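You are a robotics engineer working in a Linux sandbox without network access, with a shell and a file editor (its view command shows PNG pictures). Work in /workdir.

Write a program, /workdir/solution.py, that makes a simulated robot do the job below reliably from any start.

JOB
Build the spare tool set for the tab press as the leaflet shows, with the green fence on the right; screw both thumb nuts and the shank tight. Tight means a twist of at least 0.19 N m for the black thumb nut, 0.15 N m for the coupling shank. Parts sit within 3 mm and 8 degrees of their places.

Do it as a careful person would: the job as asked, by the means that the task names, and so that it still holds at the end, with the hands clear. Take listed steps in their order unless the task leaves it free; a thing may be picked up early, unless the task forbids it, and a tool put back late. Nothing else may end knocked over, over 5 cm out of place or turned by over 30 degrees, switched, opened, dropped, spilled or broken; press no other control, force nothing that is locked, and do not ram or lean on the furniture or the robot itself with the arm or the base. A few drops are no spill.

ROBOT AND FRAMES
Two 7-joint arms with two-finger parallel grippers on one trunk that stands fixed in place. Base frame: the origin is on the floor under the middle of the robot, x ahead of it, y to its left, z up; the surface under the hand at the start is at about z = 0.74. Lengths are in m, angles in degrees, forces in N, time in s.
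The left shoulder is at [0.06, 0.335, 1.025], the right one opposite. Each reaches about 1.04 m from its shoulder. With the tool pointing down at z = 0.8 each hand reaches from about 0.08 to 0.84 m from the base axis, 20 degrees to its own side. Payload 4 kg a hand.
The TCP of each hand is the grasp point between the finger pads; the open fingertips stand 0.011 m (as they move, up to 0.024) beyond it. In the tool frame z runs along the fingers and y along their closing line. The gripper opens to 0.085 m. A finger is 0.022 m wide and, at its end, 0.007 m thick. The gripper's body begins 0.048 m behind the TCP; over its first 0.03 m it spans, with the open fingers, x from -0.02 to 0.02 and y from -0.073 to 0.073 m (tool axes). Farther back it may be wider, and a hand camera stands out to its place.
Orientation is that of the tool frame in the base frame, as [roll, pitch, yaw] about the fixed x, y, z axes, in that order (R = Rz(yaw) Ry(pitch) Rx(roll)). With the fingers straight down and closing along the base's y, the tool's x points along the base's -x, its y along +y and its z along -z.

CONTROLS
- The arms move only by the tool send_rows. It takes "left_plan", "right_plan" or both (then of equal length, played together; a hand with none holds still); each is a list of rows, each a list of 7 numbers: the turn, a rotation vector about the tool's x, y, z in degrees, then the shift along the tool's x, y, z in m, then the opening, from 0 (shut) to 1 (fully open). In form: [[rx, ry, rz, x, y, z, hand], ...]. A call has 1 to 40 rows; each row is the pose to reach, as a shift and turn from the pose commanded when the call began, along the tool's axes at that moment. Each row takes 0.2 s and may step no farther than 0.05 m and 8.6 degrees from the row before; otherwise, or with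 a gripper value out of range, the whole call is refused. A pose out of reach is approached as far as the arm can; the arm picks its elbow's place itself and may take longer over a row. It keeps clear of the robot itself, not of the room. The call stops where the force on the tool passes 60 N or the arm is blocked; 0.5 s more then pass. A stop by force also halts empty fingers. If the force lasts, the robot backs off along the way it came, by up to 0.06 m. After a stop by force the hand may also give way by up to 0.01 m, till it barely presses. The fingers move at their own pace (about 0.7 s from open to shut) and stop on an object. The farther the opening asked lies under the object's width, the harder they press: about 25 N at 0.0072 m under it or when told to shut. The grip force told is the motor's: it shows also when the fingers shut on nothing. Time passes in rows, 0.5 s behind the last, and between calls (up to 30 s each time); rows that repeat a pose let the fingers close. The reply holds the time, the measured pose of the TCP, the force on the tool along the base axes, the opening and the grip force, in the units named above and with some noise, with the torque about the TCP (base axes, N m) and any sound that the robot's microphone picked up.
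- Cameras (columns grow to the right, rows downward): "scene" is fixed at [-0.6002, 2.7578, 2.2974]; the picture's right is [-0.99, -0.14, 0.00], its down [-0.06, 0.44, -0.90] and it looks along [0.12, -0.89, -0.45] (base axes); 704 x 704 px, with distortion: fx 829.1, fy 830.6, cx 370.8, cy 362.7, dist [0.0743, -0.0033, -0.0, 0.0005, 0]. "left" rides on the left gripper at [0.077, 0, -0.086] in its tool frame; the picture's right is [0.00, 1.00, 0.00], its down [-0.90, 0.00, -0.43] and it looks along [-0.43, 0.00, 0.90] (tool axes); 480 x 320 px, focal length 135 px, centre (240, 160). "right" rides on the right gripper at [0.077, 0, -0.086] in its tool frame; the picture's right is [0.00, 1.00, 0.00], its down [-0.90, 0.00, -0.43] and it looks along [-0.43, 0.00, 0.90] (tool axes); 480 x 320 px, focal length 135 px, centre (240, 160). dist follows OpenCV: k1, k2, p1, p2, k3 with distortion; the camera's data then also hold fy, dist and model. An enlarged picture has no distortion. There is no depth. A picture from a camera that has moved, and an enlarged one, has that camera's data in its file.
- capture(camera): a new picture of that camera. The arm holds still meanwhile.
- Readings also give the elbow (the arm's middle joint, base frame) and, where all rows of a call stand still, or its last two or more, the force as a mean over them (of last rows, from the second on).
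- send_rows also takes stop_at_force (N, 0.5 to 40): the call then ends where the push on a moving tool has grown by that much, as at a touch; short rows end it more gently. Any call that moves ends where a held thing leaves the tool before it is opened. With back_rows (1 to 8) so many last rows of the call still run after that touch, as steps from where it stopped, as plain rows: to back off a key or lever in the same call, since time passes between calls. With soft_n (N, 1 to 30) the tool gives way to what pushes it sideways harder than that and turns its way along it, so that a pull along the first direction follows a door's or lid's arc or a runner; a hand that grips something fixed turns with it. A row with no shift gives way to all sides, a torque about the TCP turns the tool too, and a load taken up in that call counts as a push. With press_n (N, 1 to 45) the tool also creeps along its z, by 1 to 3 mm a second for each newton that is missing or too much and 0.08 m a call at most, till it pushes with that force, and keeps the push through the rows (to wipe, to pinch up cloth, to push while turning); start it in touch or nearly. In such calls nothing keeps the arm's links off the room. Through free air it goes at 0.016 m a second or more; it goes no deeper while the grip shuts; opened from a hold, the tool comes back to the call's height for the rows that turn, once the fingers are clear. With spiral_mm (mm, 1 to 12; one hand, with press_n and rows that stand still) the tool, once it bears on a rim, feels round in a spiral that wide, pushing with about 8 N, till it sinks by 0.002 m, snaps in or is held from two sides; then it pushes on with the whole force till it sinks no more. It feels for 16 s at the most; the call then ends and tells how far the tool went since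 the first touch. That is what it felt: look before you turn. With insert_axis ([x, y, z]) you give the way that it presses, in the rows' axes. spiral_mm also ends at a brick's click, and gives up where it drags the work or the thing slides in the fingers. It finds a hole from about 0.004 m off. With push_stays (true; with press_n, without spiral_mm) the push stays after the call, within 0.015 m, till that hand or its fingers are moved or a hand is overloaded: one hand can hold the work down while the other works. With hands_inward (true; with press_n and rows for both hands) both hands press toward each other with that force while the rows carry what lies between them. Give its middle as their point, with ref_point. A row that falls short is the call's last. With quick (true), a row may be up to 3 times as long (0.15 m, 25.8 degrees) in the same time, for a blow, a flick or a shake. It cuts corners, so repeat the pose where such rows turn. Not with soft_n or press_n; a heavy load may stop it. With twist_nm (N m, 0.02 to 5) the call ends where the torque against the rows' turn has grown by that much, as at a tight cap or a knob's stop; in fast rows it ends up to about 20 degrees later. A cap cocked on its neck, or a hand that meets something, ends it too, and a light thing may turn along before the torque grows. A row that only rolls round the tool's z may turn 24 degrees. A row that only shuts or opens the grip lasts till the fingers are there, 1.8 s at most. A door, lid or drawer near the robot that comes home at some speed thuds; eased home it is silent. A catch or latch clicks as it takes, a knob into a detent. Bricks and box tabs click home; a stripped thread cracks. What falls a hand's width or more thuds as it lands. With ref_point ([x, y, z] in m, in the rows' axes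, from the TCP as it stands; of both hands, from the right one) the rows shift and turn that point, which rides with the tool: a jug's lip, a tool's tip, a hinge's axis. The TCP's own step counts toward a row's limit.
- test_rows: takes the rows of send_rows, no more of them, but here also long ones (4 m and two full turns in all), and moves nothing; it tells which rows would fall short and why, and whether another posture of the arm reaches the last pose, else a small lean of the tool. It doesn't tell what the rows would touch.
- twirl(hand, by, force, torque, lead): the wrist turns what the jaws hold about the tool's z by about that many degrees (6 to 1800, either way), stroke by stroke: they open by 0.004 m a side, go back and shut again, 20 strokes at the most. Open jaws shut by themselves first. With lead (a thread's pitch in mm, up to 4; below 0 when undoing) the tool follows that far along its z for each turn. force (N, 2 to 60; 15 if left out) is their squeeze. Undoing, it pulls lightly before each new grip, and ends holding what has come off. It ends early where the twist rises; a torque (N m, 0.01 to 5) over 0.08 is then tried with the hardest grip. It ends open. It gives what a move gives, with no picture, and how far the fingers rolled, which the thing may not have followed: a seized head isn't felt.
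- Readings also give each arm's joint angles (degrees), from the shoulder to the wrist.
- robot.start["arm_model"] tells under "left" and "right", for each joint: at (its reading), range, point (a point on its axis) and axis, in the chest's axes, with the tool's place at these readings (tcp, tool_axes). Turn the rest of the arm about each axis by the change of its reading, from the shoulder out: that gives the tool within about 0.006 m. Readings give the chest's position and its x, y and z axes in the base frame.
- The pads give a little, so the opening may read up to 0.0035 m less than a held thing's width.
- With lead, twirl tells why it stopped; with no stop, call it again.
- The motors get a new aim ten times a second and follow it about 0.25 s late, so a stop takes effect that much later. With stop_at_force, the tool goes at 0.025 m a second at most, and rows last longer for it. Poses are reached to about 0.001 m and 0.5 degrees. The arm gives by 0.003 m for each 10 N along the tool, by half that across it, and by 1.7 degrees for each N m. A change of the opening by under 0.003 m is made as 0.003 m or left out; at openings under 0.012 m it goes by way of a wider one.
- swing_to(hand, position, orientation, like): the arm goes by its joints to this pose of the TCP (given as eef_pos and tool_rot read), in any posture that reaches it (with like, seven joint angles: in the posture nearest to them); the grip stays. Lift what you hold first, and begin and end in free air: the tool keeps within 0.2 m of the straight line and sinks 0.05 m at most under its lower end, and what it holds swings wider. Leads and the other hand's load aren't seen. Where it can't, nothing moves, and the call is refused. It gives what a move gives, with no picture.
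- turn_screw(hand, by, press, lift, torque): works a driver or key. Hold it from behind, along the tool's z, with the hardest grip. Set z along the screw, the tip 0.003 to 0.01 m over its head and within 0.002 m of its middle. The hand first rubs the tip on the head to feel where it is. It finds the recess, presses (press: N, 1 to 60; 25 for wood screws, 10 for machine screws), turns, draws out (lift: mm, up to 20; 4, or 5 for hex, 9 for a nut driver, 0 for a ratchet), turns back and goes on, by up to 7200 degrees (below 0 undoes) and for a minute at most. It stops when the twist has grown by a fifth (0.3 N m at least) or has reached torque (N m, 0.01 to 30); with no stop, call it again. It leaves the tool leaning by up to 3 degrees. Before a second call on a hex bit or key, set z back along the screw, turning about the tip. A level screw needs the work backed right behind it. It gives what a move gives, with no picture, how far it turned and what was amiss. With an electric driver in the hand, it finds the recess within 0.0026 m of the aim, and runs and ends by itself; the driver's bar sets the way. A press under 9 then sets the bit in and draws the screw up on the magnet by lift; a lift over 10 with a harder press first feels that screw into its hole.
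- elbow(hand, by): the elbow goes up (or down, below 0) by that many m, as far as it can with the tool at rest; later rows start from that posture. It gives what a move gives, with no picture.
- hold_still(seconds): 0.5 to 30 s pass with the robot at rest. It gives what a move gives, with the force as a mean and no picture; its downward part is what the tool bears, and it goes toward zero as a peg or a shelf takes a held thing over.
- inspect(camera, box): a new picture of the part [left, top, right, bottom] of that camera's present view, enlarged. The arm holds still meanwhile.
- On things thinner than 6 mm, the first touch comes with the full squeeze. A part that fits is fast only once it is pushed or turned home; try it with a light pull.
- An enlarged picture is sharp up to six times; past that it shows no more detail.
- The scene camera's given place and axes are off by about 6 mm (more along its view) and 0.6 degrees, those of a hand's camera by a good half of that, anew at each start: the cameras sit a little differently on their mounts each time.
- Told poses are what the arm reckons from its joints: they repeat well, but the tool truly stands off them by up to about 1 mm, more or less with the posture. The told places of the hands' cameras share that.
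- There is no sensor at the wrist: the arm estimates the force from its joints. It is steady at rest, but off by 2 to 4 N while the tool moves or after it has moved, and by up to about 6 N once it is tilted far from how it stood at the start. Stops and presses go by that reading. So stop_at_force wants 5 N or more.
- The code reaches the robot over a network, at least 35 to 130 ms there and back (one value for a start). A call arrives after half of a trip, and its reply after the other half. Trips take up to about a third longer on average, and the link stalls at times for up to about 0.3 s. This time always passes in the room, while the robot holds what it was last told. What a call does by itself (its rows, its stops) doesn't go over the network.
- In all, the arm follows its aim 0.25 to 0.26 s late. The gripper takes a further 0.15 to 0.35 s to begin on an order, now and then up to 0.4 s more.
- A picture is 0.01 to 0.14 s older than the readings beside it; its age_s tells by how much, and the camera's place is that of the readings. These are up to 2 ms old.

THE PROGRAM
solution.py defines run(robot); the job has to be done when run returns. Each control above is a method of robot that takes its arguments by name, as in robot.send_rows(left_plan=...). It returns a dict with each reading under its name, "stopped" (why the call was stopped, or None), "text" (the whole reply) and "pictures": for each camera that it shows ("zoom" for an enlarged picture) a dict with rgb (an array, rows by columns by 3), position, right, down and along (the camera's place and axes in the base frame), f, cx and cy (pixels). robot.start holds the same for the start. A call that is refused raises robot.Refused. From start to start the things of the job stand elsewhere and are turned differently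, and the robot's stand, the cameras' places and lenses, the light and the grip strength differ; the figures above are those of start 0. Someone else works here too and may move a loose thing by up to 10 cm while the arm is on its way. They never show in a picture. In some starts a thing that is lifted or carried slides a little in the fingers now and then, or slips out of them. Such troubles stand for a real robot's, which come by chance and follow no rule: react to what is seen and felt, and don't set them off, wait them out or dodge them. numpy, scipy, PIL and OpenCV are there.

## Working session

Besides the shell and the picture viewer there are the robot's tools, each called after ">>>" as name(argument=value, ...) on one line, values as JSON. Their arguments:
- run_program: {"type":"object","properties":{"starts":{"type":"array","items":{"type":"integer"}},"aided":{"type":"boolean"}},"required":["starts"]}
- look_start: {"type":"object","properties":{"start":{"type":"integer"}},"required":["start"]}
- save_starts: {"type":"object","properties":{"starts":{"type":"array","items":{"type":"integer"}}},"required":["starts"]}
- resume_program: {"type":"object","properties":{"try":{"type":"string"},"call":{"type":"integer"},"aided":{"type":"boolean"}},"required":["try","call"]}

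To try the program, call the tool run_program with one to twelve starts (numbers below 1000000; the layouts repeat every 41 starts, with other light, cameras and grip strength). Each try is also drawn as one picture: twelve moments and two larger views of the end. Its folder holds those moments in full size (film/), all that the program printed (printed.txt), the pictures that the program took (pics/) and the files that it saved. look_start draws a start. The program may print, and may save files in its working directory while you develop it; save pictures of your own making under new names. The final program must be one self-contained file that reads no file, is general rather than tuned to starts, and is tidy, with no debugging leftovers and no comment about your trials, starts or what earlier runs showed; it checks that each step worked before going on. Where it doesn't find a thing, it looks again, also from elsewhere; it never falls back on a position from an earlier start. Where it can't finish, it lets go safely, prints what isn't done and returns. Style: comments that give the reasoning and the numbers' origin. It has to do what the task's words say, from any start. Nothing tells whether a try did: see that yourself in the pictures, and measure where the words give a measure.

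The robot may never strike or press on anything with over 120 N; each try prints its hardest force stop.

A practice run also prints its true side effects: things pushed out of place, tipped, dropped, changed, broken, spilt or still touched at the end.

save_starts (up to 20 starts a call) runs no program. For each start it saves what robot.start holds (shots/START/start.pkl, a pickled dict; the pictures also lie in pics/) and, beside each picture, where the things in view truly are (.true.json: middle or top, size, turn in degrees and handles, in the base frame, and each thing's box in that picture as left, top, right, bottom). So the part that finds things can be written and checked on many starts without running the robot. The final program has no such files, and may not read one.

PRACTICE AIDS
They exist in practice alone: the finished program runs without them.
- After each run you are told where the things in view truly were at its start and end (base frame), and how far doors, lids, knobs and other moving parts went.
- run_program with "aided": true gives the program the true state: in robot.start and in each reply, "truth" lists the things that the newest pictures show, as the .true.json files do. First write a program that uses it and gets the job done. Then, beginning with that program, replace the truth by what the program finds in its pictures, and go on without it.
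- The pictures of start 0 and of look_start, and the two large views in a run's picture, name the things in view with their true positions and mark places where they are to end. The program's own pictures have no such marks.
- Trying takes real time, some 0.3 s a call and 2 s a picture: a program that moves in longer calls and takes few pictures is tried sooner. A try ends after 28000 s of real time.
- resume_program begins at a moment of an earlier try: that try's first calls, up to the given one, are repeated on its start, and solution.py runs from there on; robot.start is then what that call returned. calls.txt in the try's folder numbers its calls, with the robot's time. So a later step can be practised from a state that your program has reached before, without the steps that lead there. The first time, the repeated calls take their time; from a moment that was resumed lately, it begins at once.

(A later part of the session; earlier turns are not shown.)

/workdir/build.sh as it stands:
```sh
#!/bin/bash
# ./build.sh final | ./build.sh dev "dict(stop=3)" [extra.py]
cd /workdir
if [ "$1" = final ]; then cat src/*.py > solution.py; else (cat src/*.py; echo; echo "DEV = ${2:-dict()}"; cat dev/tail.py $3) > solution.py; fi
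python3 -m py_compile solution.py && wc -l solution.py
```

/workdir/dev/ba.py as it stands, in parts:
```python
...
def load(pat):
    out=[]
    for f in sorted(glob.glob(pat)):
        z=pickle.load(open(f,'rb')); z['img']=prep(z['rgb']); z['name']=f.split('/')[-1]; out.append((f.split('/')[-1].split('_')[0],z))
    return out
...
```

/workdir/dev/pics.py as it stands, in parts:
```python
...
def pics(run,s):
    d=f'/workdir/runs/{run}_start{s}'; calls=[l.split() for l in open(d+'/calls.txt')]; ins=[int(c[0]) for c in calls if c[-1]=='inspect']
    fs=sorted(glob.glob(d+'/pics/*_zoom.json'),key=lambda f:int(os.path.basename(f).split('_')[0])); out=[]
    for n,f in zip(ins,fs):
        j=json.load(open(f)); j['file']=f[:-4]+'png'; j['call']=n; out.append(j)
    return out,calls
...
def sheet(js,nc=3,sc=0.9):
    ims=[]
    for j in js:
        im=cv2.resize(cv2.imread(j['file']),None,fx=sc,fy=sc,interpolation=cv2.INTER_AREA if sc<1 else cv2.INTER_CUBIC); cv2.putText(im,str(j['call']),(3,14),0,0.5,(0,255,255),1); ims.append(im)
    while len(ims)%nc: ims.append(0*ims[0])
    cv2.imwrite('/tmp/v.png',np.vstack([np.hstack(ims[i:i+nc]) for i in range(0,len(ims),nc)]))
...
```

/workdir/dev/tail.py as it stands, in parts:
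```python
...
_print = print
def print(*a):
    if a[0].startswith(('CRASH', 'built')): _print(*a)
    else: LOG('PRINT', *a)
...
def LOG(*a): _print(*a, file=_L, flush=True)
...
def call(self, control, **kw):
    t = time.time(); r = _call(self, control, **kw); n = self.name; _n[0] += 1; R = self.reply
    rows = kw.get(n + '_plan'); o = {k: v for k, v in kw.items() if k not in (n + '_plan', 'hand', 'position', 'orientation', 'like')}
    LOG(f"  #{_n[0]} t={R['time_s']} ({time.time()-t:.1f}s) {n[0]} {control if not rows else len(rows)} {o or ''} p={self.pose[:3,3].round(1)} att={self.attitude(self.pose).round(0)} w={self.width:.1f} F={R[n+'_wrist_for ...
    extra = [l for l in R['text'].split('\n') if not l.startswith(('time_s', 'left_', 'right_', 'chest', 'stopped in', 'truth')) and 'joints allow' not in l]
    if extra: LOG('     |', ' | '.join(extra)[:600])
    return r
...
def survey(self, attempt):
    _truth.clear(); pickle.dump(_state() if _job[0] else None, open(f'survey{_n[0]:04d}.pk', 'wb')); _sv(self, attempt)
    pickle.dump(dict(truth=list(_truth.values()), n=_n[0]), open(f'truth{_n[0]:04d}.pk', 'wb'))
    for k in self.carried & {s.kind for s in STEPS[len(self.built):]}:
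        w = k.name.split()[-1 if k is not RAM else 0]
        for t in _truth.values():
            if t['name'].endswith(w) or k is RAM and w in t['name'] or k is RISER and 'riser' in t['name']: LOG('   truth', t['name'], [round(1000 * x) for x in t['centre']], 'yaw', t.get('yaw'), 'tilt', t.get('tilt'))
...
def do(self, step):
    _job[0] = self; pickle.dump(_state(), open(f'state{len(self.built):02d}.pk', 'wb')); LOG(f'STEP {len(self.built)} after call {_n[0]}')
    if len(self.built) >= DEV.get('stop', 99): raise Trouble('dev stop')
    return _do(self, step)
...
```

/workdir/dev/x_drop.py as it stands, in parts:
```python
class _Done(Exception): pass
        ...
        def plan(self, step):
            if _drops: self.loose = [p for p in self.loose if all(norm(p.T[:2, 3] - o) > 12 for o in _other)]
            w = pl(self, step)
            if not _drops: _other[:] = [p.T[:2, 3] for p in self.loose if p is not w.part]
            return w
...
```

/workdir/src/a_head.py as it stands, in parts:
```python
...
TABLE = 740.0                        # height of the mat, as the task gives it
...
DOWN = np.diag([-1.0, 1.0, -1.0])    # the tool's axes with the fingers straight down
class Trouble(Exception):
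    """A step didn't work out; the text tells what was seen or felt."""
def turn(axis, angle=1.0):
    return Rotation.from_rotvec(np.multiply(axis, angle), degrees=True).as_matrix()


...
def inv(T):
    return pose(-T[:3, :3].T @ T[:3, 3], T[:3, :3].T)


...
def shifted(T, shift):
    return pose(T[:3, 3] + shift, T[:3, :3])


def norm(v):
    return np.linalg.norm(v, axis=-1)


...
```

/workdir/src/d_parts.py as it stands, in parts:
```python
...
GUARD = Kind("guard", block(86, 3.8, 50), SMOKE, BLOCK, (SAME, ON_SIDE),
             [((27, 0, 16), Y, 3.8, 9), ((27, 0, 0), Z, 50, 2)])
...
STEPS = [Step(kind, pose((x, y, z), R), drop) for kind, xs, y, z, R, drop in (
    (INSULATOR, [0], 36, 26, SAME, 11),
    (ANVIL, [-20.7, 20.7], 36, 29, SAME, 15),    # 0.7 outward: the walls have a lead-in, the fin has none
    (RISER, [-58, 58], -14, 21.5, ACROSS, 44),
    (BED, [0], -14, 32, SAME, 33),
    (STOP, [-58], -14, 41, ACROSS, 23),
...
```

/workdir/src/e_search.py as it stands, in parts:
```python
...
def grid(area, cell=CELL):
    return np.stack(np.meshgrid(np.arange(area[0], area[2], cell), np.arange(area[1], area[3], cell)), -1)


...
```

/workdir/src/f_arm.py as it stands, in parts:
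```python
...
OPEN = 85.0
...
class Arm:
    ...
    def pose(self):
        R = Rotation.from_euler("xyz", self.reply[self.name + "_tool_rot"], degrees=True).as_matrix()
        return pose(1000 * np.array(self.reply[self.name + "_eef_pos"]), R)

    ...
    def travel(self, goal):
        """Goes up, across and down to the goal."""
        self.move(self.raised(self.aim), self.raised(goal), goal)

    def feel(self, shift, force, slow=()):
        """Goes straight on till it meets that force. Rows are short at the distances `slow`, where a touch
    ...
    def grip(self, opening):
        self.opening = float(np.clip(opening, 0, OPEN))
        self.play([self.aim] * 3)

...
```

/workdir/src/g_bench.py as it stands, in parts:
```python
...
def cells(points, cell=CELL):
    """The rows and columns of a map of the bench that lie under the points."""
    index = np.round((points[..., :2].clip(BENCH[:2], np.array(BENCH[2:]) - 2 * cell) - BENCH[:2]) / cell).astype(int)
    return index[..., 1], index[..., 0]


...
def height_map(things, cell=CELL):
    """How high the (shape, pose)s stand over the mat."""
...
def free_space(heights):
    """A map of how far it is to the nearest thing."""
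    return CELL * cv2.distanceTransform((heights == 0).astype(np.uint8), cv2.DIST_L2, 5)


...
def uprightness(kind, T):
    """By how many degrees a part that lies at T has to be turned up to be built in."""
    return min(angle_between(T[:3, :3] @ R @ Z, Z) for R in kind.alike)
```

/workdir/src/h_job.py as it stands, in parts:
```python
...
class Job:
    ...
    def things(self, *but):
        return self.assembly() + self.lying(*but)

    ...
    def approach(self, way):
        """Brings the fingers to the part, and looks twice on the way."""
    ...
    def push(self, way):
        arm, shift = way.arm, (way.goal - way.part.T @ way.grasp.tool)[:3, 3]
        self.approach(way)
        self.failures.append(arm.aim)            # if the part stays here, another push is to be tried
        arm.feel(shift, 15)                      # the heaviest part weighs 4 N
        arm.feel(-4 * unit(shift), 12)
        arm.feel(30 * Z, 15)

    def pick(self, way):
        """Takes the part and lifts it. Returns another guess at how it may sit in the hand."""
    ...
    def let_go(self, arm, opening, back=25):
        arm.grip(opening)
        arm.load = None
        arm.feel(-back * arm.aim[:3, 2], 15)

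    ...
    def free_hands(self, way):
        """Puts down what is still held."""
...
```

```bash
cd /workdir; sed -n 78,96p runs/026_start0/log.txt | cut -c1-260; echo; sed -n 120,134p runs/026_start0/log.txt | cut -c1-260; echo; sed -n 158,200p runs/026_start0/log.txt | cut -c1-220; echo ---9; grep -n -i "w50" -A22 runs/026_start9/log.txt | cut -c1-240 | head -70
```

```text
  #110 t=198.9 (4.5s) r 9  p=[ 305.8 -144.8  943.4] att=[  0.  -8.   0. 180.] w=85.1 F=[-1.1, -0.8, -0.7] Mz=-0.12 
take_stock [10s] 
   guard [646. 195. 742.] yaw 135 up 90 m 0.75
   truth smoked guard [646, 195, 742] yaw -45.0 tilt 90
plan [0s] === 0 guard c34.5 aside=1 from [646. 195. 742.] l [ -0.   0.   0. 135.] w50 skew 0 to [310. -53. 762.] [ 0.  0. -0. 90.]
  #112 t=206.8 (12.0s) r 1  p=[ 305.7 -143.8  959.7] att=[  0.  -8.   0. 180.] w=85.1 F=[-0.5, 0.2, -0.4] Mz=-0.23 
  #113 t=210.8 (7.6s) r swing_to  p=[ 330.  -520.6  999.9] att=[ -0.  -0.   0. 160.] w=85.1 F=[-0.5, -1.2, 0.0] Mz=-0.02 
  #114 t=215.0 (7.4s) l 16  p=[625.9 213.1 884.1] att=[ -0.   0.   0. 135.] w=57.1 F=[-0.5, 0.2, 1.9] Mz=0.01 
    merit v115 guard 0.79 at [646.7 194.7 741.9] up 90 moved 0.7
  #116 t=216.3 (1.9s) l 2  p=[627.8 213.3 885. ] att=[ -0.   0.   0. 135.] w=57.1 F=[-0.7, -1.2, 0.3] Mz=0.1 
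  #117 t=220.7 (7.9s) l 19 {'stop_at_force': 10} p=[627.5 214.  792.5] att=[  0.  -0.   0. 135.] w=57.1 F=[-1.4, -1.1, 0.3] Mz=0.23 
    merit v118 guard 0.76 at [646.6 194.6 741.9] up 90 moved 0.1
  #119 t=222.1 (2.2s) l 2  p=[627.6 214.  792.8] att=[  0.  -0.   0. 135.] w=57.1 F=[-1.4, -1.1, 0.3] Mz=0.22 
  #120 t=224.1 (4.3s) l 7 {'stop_at_force': 10} p=[627.1 214.1 764.2] att=[ -0.   0.   0. 136.] w=57.1 F=[-1.6, 0.0, 4.6] Mz=0.15 
  #121 t=225.9 (4.1s) l 3  p=[628.3 212.4 767.7] att=[ -0.  -0.   0. 135.] w=0.0 F=[-1.2, -0.8, 10.5] Mz=-0.05 
  #122 t=228.3 (4.5s) l 3  p=[628.5 212.6 767.9] att=[ -0.   0.   0. 135.] w=57.1 F=[-1.5, -1.3, 1.8] Mz=0.06 
  #123 t=229.9 (2.9s) l 5 {'stop_at_force': 15} p=[626.9 213.7 787.5] att=[ -0.   0.   0. 135.] w=57.1 F=[-2.7, -0.5, 0.3] Mz=-0.14 
TROUBLE pick the fingers shut on 0 mm, not on the guard
PRINT guard: the fingers shut on 0 mm, not on the guard

plan [0s] === 0 guard c45.0 aside=1 from [648. 196. 742.] l [  0.   0.  -0. 315.] w50 skew 0 to [310. 113. 762.] [ 0. -0.  0. 90.]
  #160 t=290.3 (12.1s) r 1  p=[306.2 -55.4 959.9] att=[ -0.  -8.   0. 180.] w=85.1 F=[-1.0, 0.8, -1.8] Mz=-0.17 
  #161 t=295.2 (8.1s) r swing_to  p=[ 329.7 -520.2 1000. ] att=[ -0.   0.   0. 160.] w=85.1 F=[-0.9, 0.0, -1.0] Mz=-0.06 
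  #162 t=299.9 (8.3s) l 20  p=[629.8 215.5 885.2] att=[ -0.   0.   0. 315.] w=57.1 F=[0.8, 0.5, 0.0] Mz=0.06 
    merit v163 guard 0.61 at [647.7 195.5 741.9] up 90 moved 0.4
  #164 t=301.2 (1.9s) l 2  p=[628.3 214.  885. ] att=[  0.  -0.   0. 315.] w=57.1 F=[-0.2, 1.2, 1.7] Mz=0.12 
  #165 t=305.6 (7.0s) l 19 {'stop_at_force': 10} p=[628.5 214.8 792.4] att=[ -0.   0.   0. 315.] w=57.1 F=[-1.4, -0.5, 1.0] Mz=0.21 
    merit v166 guard 0.54 at [647.7 195.5 741.9] up 90 moved 0.0
  #167 t=306.9 (2.2s) l 2  p=[628.5 214.8 792.6] att=[ -0.   0.   0. 315.] w=57.1 F=[-1.3, -0.6, 0.9] Mz=0.22 
  #168 t=309.1 (3.5s) l 7 {'stop_at_force': 10} p=[628.5 214.2 764.3] att=[ -0.   0.   0. 315.] w=57.1 F=[-1.8, -0.7, 1.2] Mz=0.17 STOP stopped in row
  #169 t=310.9 (2.9s) l 3  p=[629.7 213.9 767.7] att=[  0.  -0.   0. 315.] w=0.0 F=[-0.2, 0.8, 7.5] Mz=-0.05 
  #170 t=313.5 (4.8s) l 3  p=[629.5 213.8 768.1] att=[ -0.   0.   0. 315.] w=57.1 F=[0.1, 0.7, 0.7] Mz=0.03 
  #171 t=315.1 (1.8s) l 5 {'stop_at_force': 15} p=[628.5 213.9 789.1] att=[ -0.   0.   0. 315.] w=57.1 F=[0.3, 0.7, 0.2] Mz=-0.06 
TROUBLE pick the fingers shut on 0 mm, not on the guard
PRINT guard: the fingers shut on 0 mm, not on the guard

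plan [1s] === 0 guard c3.0 aside=1 from [648. 196. 742.] l [ -0.  -0.   0. 135.] PUSH to [660. 208. 767.] [  0.  -0.   0. 135.]
  #208 t=379.9 (11.3s) r 1  p=[ 305.9 -100.7  960.2] att=[ -0.  -8.   0. 180.] w=85.1 F=[1.7, -1.0, 0.5] Mz=-0.16 
  #209 t=384.4 (7.8s) r swing_to  p=[ 329.9 -520.5 1000.3] att=[ -0.   0.   0. 160.] w=85.1 F=[0.5, 1.6, 0.6] Mz=-0.15 
  #210 t=388.9 (9.0s) l 17  p=[676.7 225.4 888. ] att=[  0.   0.  -0. 135.] w=0.0 F=[-0.8, -0.7, -0.8] Mz=0.06 
    merit v211 guard 0.37 at [647.3 195.6 741.9] up 90 moved 0.4
  #212 t=390.2 (1.4s) l 2  p=[676.7 225.6 889.2] att=[  0.   0.  -0. 135.] w=0.0 F=[0.1, -0.1, -0.8] Mz=-0.04 
  #213 t=394.6 (5.3s) l 19 {'stop_at_force': 10} p=[677.2 225.4 796.2] att=[ -0.  -0.   0. 135.] w=0.0 F=[0.2, 1.3, 1.0] Mz=0.24 
    merit v214 guard 0.40 at [647.2 195.7 741.9] up 90 moved 0.1
  #215 t=396.0 (1.9s) l 2  p=[677.5 225.4 796.8] att=[ -0.  -0.   0. 135.] w=0.0 F=[0.3, 1.4, 0.9] Mz=0.24 
  #216 t=398.0 (3.1s) l 7 {'stop_at_force': 10} p=[676.9 225.3 766.1] att=[ -0.  -0.   0. 135.] w=0.0 F=[1.5, -3.0, 0.2] Mz=0.17 
  #217 t=399.6 (2.8s) l 5 {'stop_at_force': 15} p=[658.9 207.7 766.7] att=[ -0.  -0.   0. 135.] w=0.0 F=[0.1, 0.1, 0.4] Mz=0.11 
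  #218 t=400.4 (1.5s) l 1 {'stop_at_force': 12} p=[662.2 210.7 766.4] att=[ -0.  -0.   0. 135.] w=0.0 F=[0.0, 0.0, 0.9] Mz=0.16 
  #219 t=402.1 (3.3s) l 6 {'stop_at_force': 15} p=[662.7 210.5 797.1] att=[ -0.  -0.   0. 135.] w=0.0 F=[-0.8, 0.5, 1.3] Mz=-0.07 
  #220 t=404.7 (4.8s) l 9  p=[662.  210.7 960. ] att=[ -0.  -0.   0. 135.] w=0.0 F=[0.6, -1.3, -0.1] Mz=0.05 
  #221 t=408.0 (6.6s) l swing_to  p=[ 329.8  520.1 1000.2] att=[ -0.  -0.   0. 200.] w=0.0 F=[1.0, -1.2, 1.2] Mz=0.05 
  #222 t=410.6 (4.1s) l 10  p=[304.7 354.7 943.1] att=[  0.  -8.   0. 180.] w=0.0 F=[-0.4, 0.2, -0.7] Mz=0.05 
  #224 t=413.1 (4.0s) l 9  p=[436.5 354.7 943.4] att=[  0.  -8.   0. 180.] w=0.0 F=[-0.4, 0.2, -0.2] Mz=0.11 
  #226 t=415.6 (4.6s) l 9  p=[566.7 355.2 943.6] att=[ -0.  -8.   0. 180.] w=0.0 F=[-0.2, -0.6, 0.7] Mz=0.08 
  #228 t=417.9 (3.6s) l 8  p=[666.  355.4 943.5] att=[ -0.  -8.   0. 180.] w=0.0 F=[-0.9, 2.7, 1.7] Mz=-0.13 
  #230 t=420.8 (4.7s) l 11  p=[666.2 145.6 944.2] att=[ -0.  -8.   0. 180.] w=0.0 F=[0.3, 0.7, 0.2] Mz=0.0 
  #232 t=423.1 (5.3s) l 8  p=[566.3 145.1 943.8] att=[ -0.  -8.   0. 180.] w=0.0 F=[0.2, 1.8, 0.3] Mz=-0.05 
  #234 t=425.6 (4.1s) l 9  p=[436.7 145.2 943.7] att=[ -0.  -8.   0. 180.] w=0.0 F=[0.3, 0.5, 0.6] Mz=0.02 
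  #236 t=428.1 (3.7s) l 9  p=[305.7 145.8 943.4] att=[ -0.  -8.   0. 180.] w=0.0 F=[1.1, 1.1, 1.1] Mz=0.08 
  #238 t=429.1 (1.5s) l 1  p=[306.5 144.9 960.1] att=[ -0.  -8.   0. 180.] w=0.0 F=[-0.8, 0.6, -0.1] Mz=-0.08 
  #239 t=433.0 (6.5s) l swing_to  p=[ 329.9  519.8 1000.3] att=[  0.   0.  -0. 200.] w=0.0 F=[-0.2, -0.4, -0.4] Mz=0.12 
  #240 t=435.6 (4.7s) r 10  p=[ 305.4 -354.7  943.6] att=[  0.  -8.   0. 180.] w=85.1 F=[0.6, 0.8, 0.4] Mz=-0.12 
  #242 t=438.1 (4.4s) r 9  p=[ 436.7 -354.5  943.3] att=[  0.  -8.   0. 180.] w=85.1 F=[-0.9, 0.0, -0.8] Mz=0.03 
Traceback (most recent call last):
  File "solution.py", line 1963, in run
    try: (_resume if 'state' in DEV else _run)(robot)
         ~~~~~~~~~~~~~~~~~~~~~~~~~~~~~~~~~~~~~^^^^^^^
  File "solution.py", line 1992, in _drop_run
    try: j.do(STEPS[0])
         ~~~~^^^^^^^^^^
  File "solution.py", line 1942, in do
    return _do(self, step)
  File "solution.py", line 1771, in do
    self.survey(next(attempts))
    ~~~~~~~~~~~^^^^^^^^^^^^^^^^
  File "solution.py", line 1886, in survey
    _truth.clear(); pickle.dump(_state() if _job[0] else None, open(f'survey{_n[0]:04d}.pk', 'wb')); _sv(self, attempt)
                                                                                                     ~~~^^^^^^^^^^^^^^^
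  File "solution.py", line 1339, in survey
---9
80:plan [0s] === 0 guard c32.2 aside=1 from [448. 239. 742.] l [ -0.   0.   0. 257.] w50 skew 0 to [367.  46. 762.] [-0. -0.  0. 30.]
81-  #112 t=208.4 (12.3s) r 1  p=[ 306.2 -144.5  960.8] att=[  0.  -8.   0. 180.] w=85.2 F=[0.4, 0.3, 0.6] Mz=0.02 
82-  #113 t=212.3 (6.6s) r swing_to  p=[ 330.1 -520.2 1000.2] att=[  0.  -0.   0. 160.] w=85.2 F=[-0.6, 1.6, 1.3] Mz=0.01 
83-  #114 t=216.0 (7.8s) l 13  p=[454.2 264.4 882.8] att=[  0.   0.  -0. 257.] w=64.3 F=[-0.4, -1.2, 0.9] Mz=0.03 
84-    merit v115 guard 0.78 at [447.5 238.6 741.9] up 90 moved 0.6
85-  #116 t=217.3 (1.7s) l 2  p=[453.1 265.3 882.9] att=[  0.   0.  -0. 257.] w=64.3 F=[-0.3, -1.7, 0.4] Mz=0.03 
86-  #117 t=221.7 (8.0s) l 19 {'stop_at_force': 10} p=[453.9 264.8 792.4] att=[  0.   0.  -0. 257.] w=64.3 F=[0.0, -0.7, -0.2] Mz=0.02 
87-    merit v118 guard 0.66 at [447.6 238.7 741.9] up 90 moved 0.2
88-  #119 t=222.9 (2.0s) l 2  p=[454.  264.7 792.6] att=[  0.   0.  -0. 257.] w=64.3 F=[0.0, -0.7, -0.2] Mz=0.03 
89-  #120 t=224.9 (3.8s) l 7 {'stop_at_force': 10} p=[453.6 265.4 762.6] att=[  0.   0.  -0. 257.] w=64.3 F=[-0.2, -1.7, -0.2] Mz=0.03 
90-  #121 t=227.0 (5.7s) l 3  p=[453.5 265.4 763. ] att=[  0.   0.  -0. 257.] w=49.9 F=[-0.2, -1.7, -0.3] Mz=0.05 
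91-  #122 t=228.6 (4.2s) l 5 {'stop_at_force': 25} p=[453.7 265.  788.2] att=[  0.   0.  -0. 257.] w=49.9 F=[-0.2, -2.6, -0.9] Mz=0.01 
92-  #123 t=231.0 (6.2s) l 19  p=[477.  130.4 915.6] att=[-23.   0.   0. 218.] w=35.5 F=[-0.8, -0.9, 0.3] Mz=-0.04 q=[14, 26, 4, 104, -32, 51, -27] STOP stopped in row 10 (left hand): the held thing left the tool; the commanded pose is now 
93-     | heard: thud
94-TROUBLE play the left arm was stopped in row 10 (left hand): the held thing left the tool; the commanded pose is now the measured one
95-PRINT guard: the left arm was stopped in row 10 (left hand): the held thing left the tool; the commanded pose is now the measured one
96-  #124 t=231.8 (1.3s) l 1 {'stop_at_force': 25} p=[477.1 129.9 916.9] att=[-23.  -0.   0. 218.] w=0.0 F=[-0.4, -1.0, 0.5] Mz=-0.03 
97-  #125 t=237.3 (10.6s) l 24  p=[374.5  52.7 891.5] att=[-2. -0.  0. 44.] w=0.0 F=[-0.9, -1.0, -0.4] Mz=0.08 
98-  #126 t=239.3 (4.8s) l 7  p=[366.5  46.8 792.7] att=[ 0.  0. -0. 30.] w=0.0 F=[-0.5, -1.6, -0.4] Mz=0.04 
99-TROUBLE see_held the guard has slipped out
100-PRINT guard: the guard has slipped out
101-  #127 t=241.7 (4.6s) l 9  p=[366.3  47.  959.9] att=[ 0. -0.  0. 30.] w=0.0 F=[-1.0, -1.7, -1.0] Mz=-0.07 
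102-  #128 t=246.4 (8.8s) l swing_to  p=[ 330.   519.9 1000. ] att=[  0.  -0.   0. 200.] w=0.0 F=[0.6, -2.0, -0.3] Mz=0.02 
--
124:plan [0s] === 0 guard c32.2 aside=1 from [403. 125. 742.] l [ -0.  -0.   0. 260.] w50 skew 0 to [367.  46. 762.] [-0. -0.  0. 30.]
125-  #163 t=300.5 (12.3s) r 1  p=[305.5 -55.  960.1] att=[ -0.  -8.   0. 180.] w=85.2 F=[0.4, 0.2, 1.2] Mz=0.11 
126-  #164 t=305.4 (8.5s) r swing_to  p=[ 330.2 -520.5  999.9] att=[ -0.   0.   0. 160.] w=85.2 F=[0.2, 0.0, 2.1] Mz=0.0 
127-  #165 t=309.9 (5.8s) l 15  p=[408.8 152.5 883. ] att=[ -0.  -0.   0. 260.] w=64.3 F=[-0.4, -2.9, -0.6] Mz=-0.01 
128-    merit v166 guard 0.83 at [402.7 125.  741.9] up 90 moved 0.3
129-  #167 t=311.1 (1.5s) l 2  p=[407.2 150.8 883.1] att=[ -0.  -0.   0. 260.] w=64.3 F=[0.2, -1.9, -0.8] Mz=-0.01 
130-  #168 t=315.5 (5.9s) l 19 {'stop_at_force': 10} p=[406.5 151.8 792.2] att=[  0.   0.  -0. 261.] w=64.3 F=[0.1, -2.8, 0.0] Mz=0.0 
131-    merit v169 guard 0.76 at [402.7 125.  741.9] up 90 moved 0.1
132-  #170 t=316.8 (1.5s) l 2  p=[406.7 151.7 792.4] att=[  0.   0.  -0. 261.] w=64.3 F=[0.1, -2.9, 0.1] Mz=0.01 
133-  #171 t=318.6 (3.4s) l 6 {'stop_at_force': 10} p=[407.3 151.3 762.7] att=[  0.   0.  -0. 261.] w=64.3 F=[0.0, -1.8, -0.3] Mz=0.07 
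134-  #172 t=320.3 (2.8s) l 3  p=[407.4 151.3 762.9] att=[  0.   0.  -0. 261.] w=49.9 F=[0.0, -1.8, 0.1] Mz=0.06 
135-  #173 t=321.9 (2.9s) l 5 {'stop_at_force': 25} p=[406.9 151.4 788.1] att=[  0.   0.  -0. 261.] w=49.9 F=[-0.4, -2.3, -0.5] Mz=-0.05 
136-  #174 t=324.4 (6.4s) l 19  p=[456.9  73.1 916.2] att=[-24.   0.   0. 218.] w=28.8 F=[-0.4, -2.6, -0.3] Mz=-0.01 q=[20, 25, 2, 105, -33, 47, -34] STOP stopped in row 11 (left hand): the held thing left the tool; the commanded pose is no
137-     | heard: thud
138-TROUBLE play the left arm was stopped in row 11 (left hand): the held thing left the tool; the commanded pose is now the measured one
139-PRINT guard: the left arm was stopped in row 11 (left hand): the held thing left the tool; the commanded pose is now the measured one
140-  #175 t=325.2 (1.3s) l 1 {'stop_at_force': 25} p=[456.6  73.3 916.7] att=[-24.   0.   0. 219.] w=0.0 F=[0.3, -3.8, 0.2] Mz=-0.07 
141-  #176 t=330.8 (10.9s) l 24  p=[373.4  48.6 891. ] att=[-2. -0.  0. 44.] w=0.0 F=[0.1, -0.6, -0.1] Mz=0.06 
142-  #177 t=332.8 (4.3s) l 7  p=[366.2  46.9 792.3] att=[ 0.  0. -0. 30.] w=0.0 F=[-0.3, -1.4, -0.2] Mz=0.05 
143-TROUBLE see_held the guard has slipped out
144-PRINT guard: the guard has slipped out
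145-  #178 t=335.1 (4.7s) l 9  p=[366.9  46.7 960.3] att=[-0. -0.  0. 30.] w=0.0 F=[0.6, -3.0, -1.6] Mz=0.11 
146-  #179 t=339.8 (10.9s) l swing_to  p=[ 329.8  520.1 1000. ] att=[ -0.  -0.   0. 200.] w=0.0 F=[0.3, -2.6, 0.6] Mz=0.1 
--
168:plan [0s] === 0 guard c36.1 aside=1 from [389.  13. 753.] r [ -8. -12.   0. 226.] w50 skew 0 to [ 373. -134.  763.] [  0.   0.  -0. 150.]
169-  #214 t=397.7 (18.4s) r 11  p=[397.7  39.7 891.5] att=[ -8. -12.   0. 226.] w=64.3 F=[-0.2, 1.3, -0.5] Mz=0.13 
170-    merit v215 guard 0.85 at [388.4  13.4 750. ] up 77 moved 2.8
171-  #216 t=398.9 (2.2s) r 2  p=[395.7  37.9 893.2] att=[ -6. -13.   0. 226.] w=64.3 F=[-0.7, -0.1, -1.4] Mz=0.09 
172-  #217 t=403.3 (7.9s) r 19 {'stop_at_force': 10} p=[396.6  38.2 801.1] att=[ -6. -13.   0. 226.] w=64.0 F=[0.4, 0.3, 0.7] Mz=0.01 
173-    merit v218 guard 0.85 at [388.3  13.4 750.3] up 77 moved 0.3
174-  #219 t=404.6 (3.0s) r 2  p=[396.7  38.3 801.6] att=[ -6. -13.   0. 226.] w=64.0 F=[0.4, 0.2, 0.7] Mz=0.01 
175-  #220 t=406.4 (4.4s) r 6 {'stop_at_force': 10} p=[402.9  35.  772.4] att=[ -6. -12.   0. 226.] w=64.3 F=[0.3, 0.7, 2.6] Mz=0.05 
176-  #221 t=408.1 (3.0s) r 3  p=[402.7  34.8 772.3] att=[ -6. -12.   0. 226.] w=49.9 F=[0.3, 0.7, 3.0] Mz=0.06 
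177-  #222 t=409.7 (3.5s) r 5 {'stop_at_force': 25} p=[402.8  34.8 797. ] att=[ -6. -12.   0. 226.] w=49.9 F=[-2.0, 0.6, -0.3] Mz=-0.05 
178-  #223 t=413.9 (10.6s) r 18  p=[500.4  -0.1 939.7] att=[ 45.  -0.   0. 180.] w=49.9 F=[-1.8, 3.0, 1.1] Mz=-0.23 
179-    fit v224 0.65 moved [-0.39  0.07  0.88 -0.06 -0.01 -0.11] spread 0.4
180-    fit v224 0.67 moved [ -0.92   0.05  -3.75  -0.64 -13.5   -0.05] spread 8
181-see_held [1s] guard vs guess (tool axes) [-0.39  0.07  0.88] [-0.06 -0.01 -0.11] True
182-Traceback (most recent call last):
183-  File "solution.py", line 1963, in run
184-    try: (_resume if 'state' in DEV else _run)(robot)
185-         ~~~~~~~~~~~~~~~~~~~~~~~~~~~~~~~~~~~~~^^^^^^^
186-  File "solution.py", line 1992, in _drop_run
187-    try: j.do(STEPS[0])
188-         ~~~~^^^^^^^^^^
189-  File "solution.py", line 1942, in do
```

```bash
cd /workdir; ls runs/026_start0/pics | tail -50 | head -30; cat dev/pics.py | head -40
```

```text
214_zoom.json
214_zoom.png
216_zoom.json
216_zoom.png
218_zoom.json
218_zoom.png
220_zoom.json
220_zoom.png
223_zoom.json
223_zoom.png
227_zoom.json
227_zoom.png
229_zoom.json
229_zoom.png
231_zoom.json
231_zoom.png
233_zoom.json
233_zoom.png
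236_zoom.json
236_zoom.png
238_zoom.json
238_zoom.png
240_zoom.json
240_zoom.png
242_zoom.json
242_zoom.png
247_zoom.json
247_zoom.png
250_zoom.json
250_zoom.png
from off import *
import json
def pics(run,s):
    d=f'/workdir/runs/{run}_start{s}'; calls=[l.split() for l in open(d+'/calls.txt')]; ins=[int(c[0]) for c in calls if c[-1]=='inspect']
    fs=sorted(glob.glob(d+'/pics/*_zoom.json'),key=lambda f:int(os.path.basename(f).split('_')[0])); out=[]
    for n,f in zip(ins,fs):
        j=json.load(open(f)); j['file']=f[:-4]+'png'; j['call']=n; out.append(j)
    return out,calls
def centre_on(j,z=745):
    p=np.array(j['position'])*1000; d=np.array(j['along'])+np.array(j['right'])*(240-j['cx'])/j['f']+np.array(j['down'])*(160-j['cy'])/j['f']
    return p+d*(z-p[2])/d[2]
def sheet(js,nc=3,sc=0.9):
    ims=[]
    for j in js:
        im=cv2.resize(cv2.imread(j['file']),None,fx=sc,fy=sc,interpolation=cv2.INTER_AREA if sc<1 else cv2.INTER_CUBIC); cv2.putText(im,str(j['call']),(3,14),0,0.5,(0,255,255),1); ims.append(im)
    while len(ims)%nc: ims.append(0*ims[0])
    cv2.imwrite('/tmp/v.png',np.vstack([np.hstack(ims[i:i+nc]) for i in range(0,len(ims),nc)]))
def view_of(j,M,w=85):
    z=dict(j,rgb=cv2.imread(j['file'])[:,:,::-1]); ax=np.array([j['right'],j['down'],j['along']]).T; R=Rotation.from_matrix(ax).as_matrix()@MOUNT[:3,:3].T
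    v=View(z,np.array(j['position'])*1000-R@MOUNT[:3,3],w,M); v.rgb=z['rgb']; v.n=j['call']; return v
def replay(run,s):
    """job with base and mounts as the run found them"""
    P,calls=pics(run,s); j=Job(Rb); f=f'/tmp/rp{run}_{s}.pk'
    for a in j.arms: a.parked=True
    if os.path.exists(f):
        j.base,Ms=pickle.load(open(f,'rb'))
        for a,M in zip(j.arms,Ms): a.mount[:]=M
    else:
        V=survey_of(j,P,0); found=[fit(BASE.shape,T,nearest_views(V,T),FLAT,(12,8,6,4,3,2,1.5,1),[]) for _,T in search(BASE,V,BASE.rests)[:3]]
        j.base=max(found,key=lambda r:r[1])[0]; last=j.arms[P[15]['position'][1]<0]
        for a,k in ((last,16),([a for a in j.arms if a is not last][0],22)):
            j.base,share=calibrate(BASE.shape,j.base,[view_of(p,a.mount) for p in P[k:k+6]],[]); print('cal',share)
        pickle.dump((j.base,[a.mount for a in j.arms]),open(f,'wb'))
    return j,P
def is_survey(p,P): return abs(p['f']-P[0]['f'])<1.5 and abs(p['cy']-304)<1
def survey_of(j,P,call,w=85):
    return [view_of(p,j.arms[p['position'][1]<0].mount,w) for p in P if p['call']>=call and is_survey(p,P)][:16]
```

```bash
cd /workdir/dev; OMP_NUM_THREADS=1 python3 -c "
from pics import *
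P,calls=pics('026',0)
js=[p for p in P if 114<=p['call']<=120 or 162<=p['call']<=168]
print([p['call'] for p in js])
sheet(js,2,1.0)
"
```

```text
[115, 118, 163, 166]
```

View /tmp/v.png

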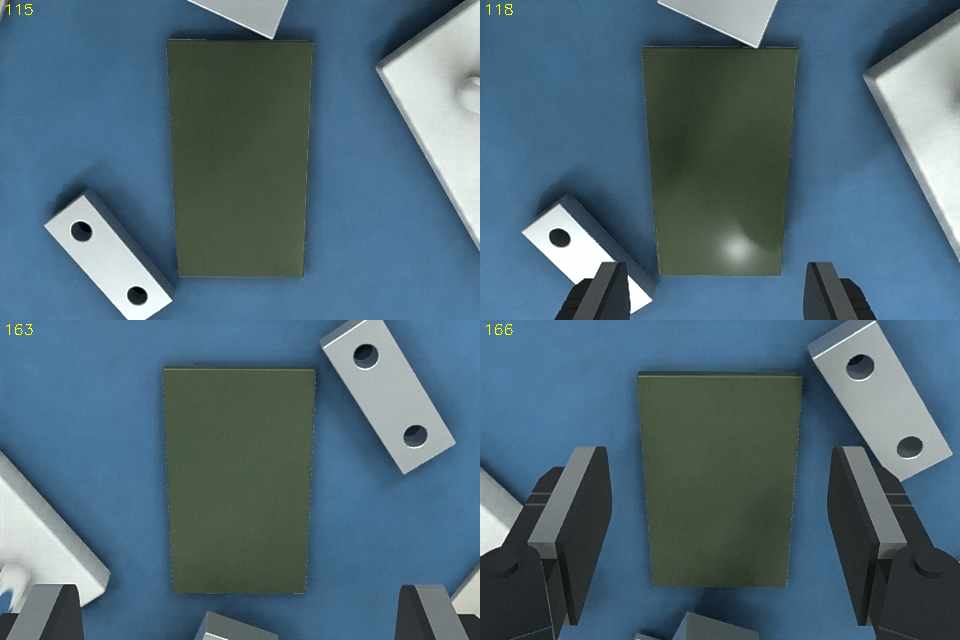

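```bash
cd /workdir; cat > dev/x_flat.py <<'EOF'

class _Done(Exception): pass
def _flat_run(robot):
    j = _job[0] = Job(robot)
    Arm.holding = property(lambda self: self.width > self.opening + 1.5 and self.opening < 50)
    def knock(self, way, step, guesses):
        arm = way.arm
        space = free_space(np.maximum(height_map(self.things()), self.clutter)); G = grid((330, -150, 700, 300), 10).reshape(-1, 2)
        xy = G[np.argmax(space[cells(G)].clip(max=90) - norm(G - way.part.T[:2, 3]) / 40)]
        R = arm.aim[:3, :3]; T = pose((*xy, TABLE + 25), R @ arm.load[1][:3, :3]); T[:3, 3] -= 22 * R[:, 1]
        goal = T @ inv(arm.load[1])
        arm.travel(shifted(goal, 25 * Z)); arm.feel(-27 * Z, 6, [22]); arm.grip(OPEN); arm.load = None
        arm.feel(-8 * Z, 8); arm.feel(62 * R[:, 1], 12); arm.feel(40 * Z, 15); LOG('KNOCKED at', xy.round())
        raise _Done
    Job.build_in = knock
    STEPS[:] = STEPS[-1:]; step = STEPS[0]
    try: j.do(step)
    except _Done: pass
    j.fumbled.add(GUARD); lost = True
    variants = [(2, 0), (2, 47), (0, 47), (3.5, 0), (0, 0), (2, 0), (2, 47)]
    for n, (deeper, opening) in enumerate(variants):
        try:
            if lost:
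                j.free_hands(None); j.survey(n); lost = False
            way = j.plan(step); arm, part = way.arm, way.part
            if way.grasp.pinch is not GUARD.pinches[1]:
                _print('not flat', uprightness(GUARD, part.T)); 
                if way.grasp.pinch is None: j.push(way); lost = True; continue
                try: knock(j, way, step, j.pick(way))
                except _Done: lost = True; continue
            j.approach(way)
            if deeper: arm.feel(-deeper * Z, 6, [0])
            arm.grip(opening); at = arm.aim; z, F = arm.pose[2, 3], arm.reply[arm.name + '_wrist_force'][2]
            arm.load = GUARD.shape, inv(way.grasp.settled)
            tag = f'VARIANT deeper {deeper} opening {opening} up {uprightness(GUARD, part.T):.0f} z {z:.1f} F {F:.1f} w {arm.width:.1f} grip {arm.reply[arm.name + "_grip_force"]}'
            try:
                arm.feel(25 * Z, 25)
                arm.travel(pose((500, 0, TABLE + 200), turn(X, -45 * arm.side) @ turn(Z, 180) @ DOWN))
                arm.call('hold_still', seconds=12)
                if not arm.holding: raise Trouble('gone')
                _print(tag, 'HELD at hand-over')
                arm.travel(shifted(at, 20 * Z)); arm.feel(-18 * Z, 6, [15]); j.let_go(arm, 64)
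            except Trouble as e:
                _print(tag, 'LOST', str(e)[:50]); lost = True; arm.opening = 64
        except Trouble as e:
            _print('trouble', e); lost = True
_run = _flat_run
EOF
sed -n 1,200p dev/tail.py | grep -n "limit" ; ./build.sh dev "dict(limit=720)" dev/x_flat.py; nproc
```

```text
143:    try: signal.signal(signal.SIGALRM, _alarm); signal.alarm(DEV.get('limit', 4500))
2012 solution.py
2
```

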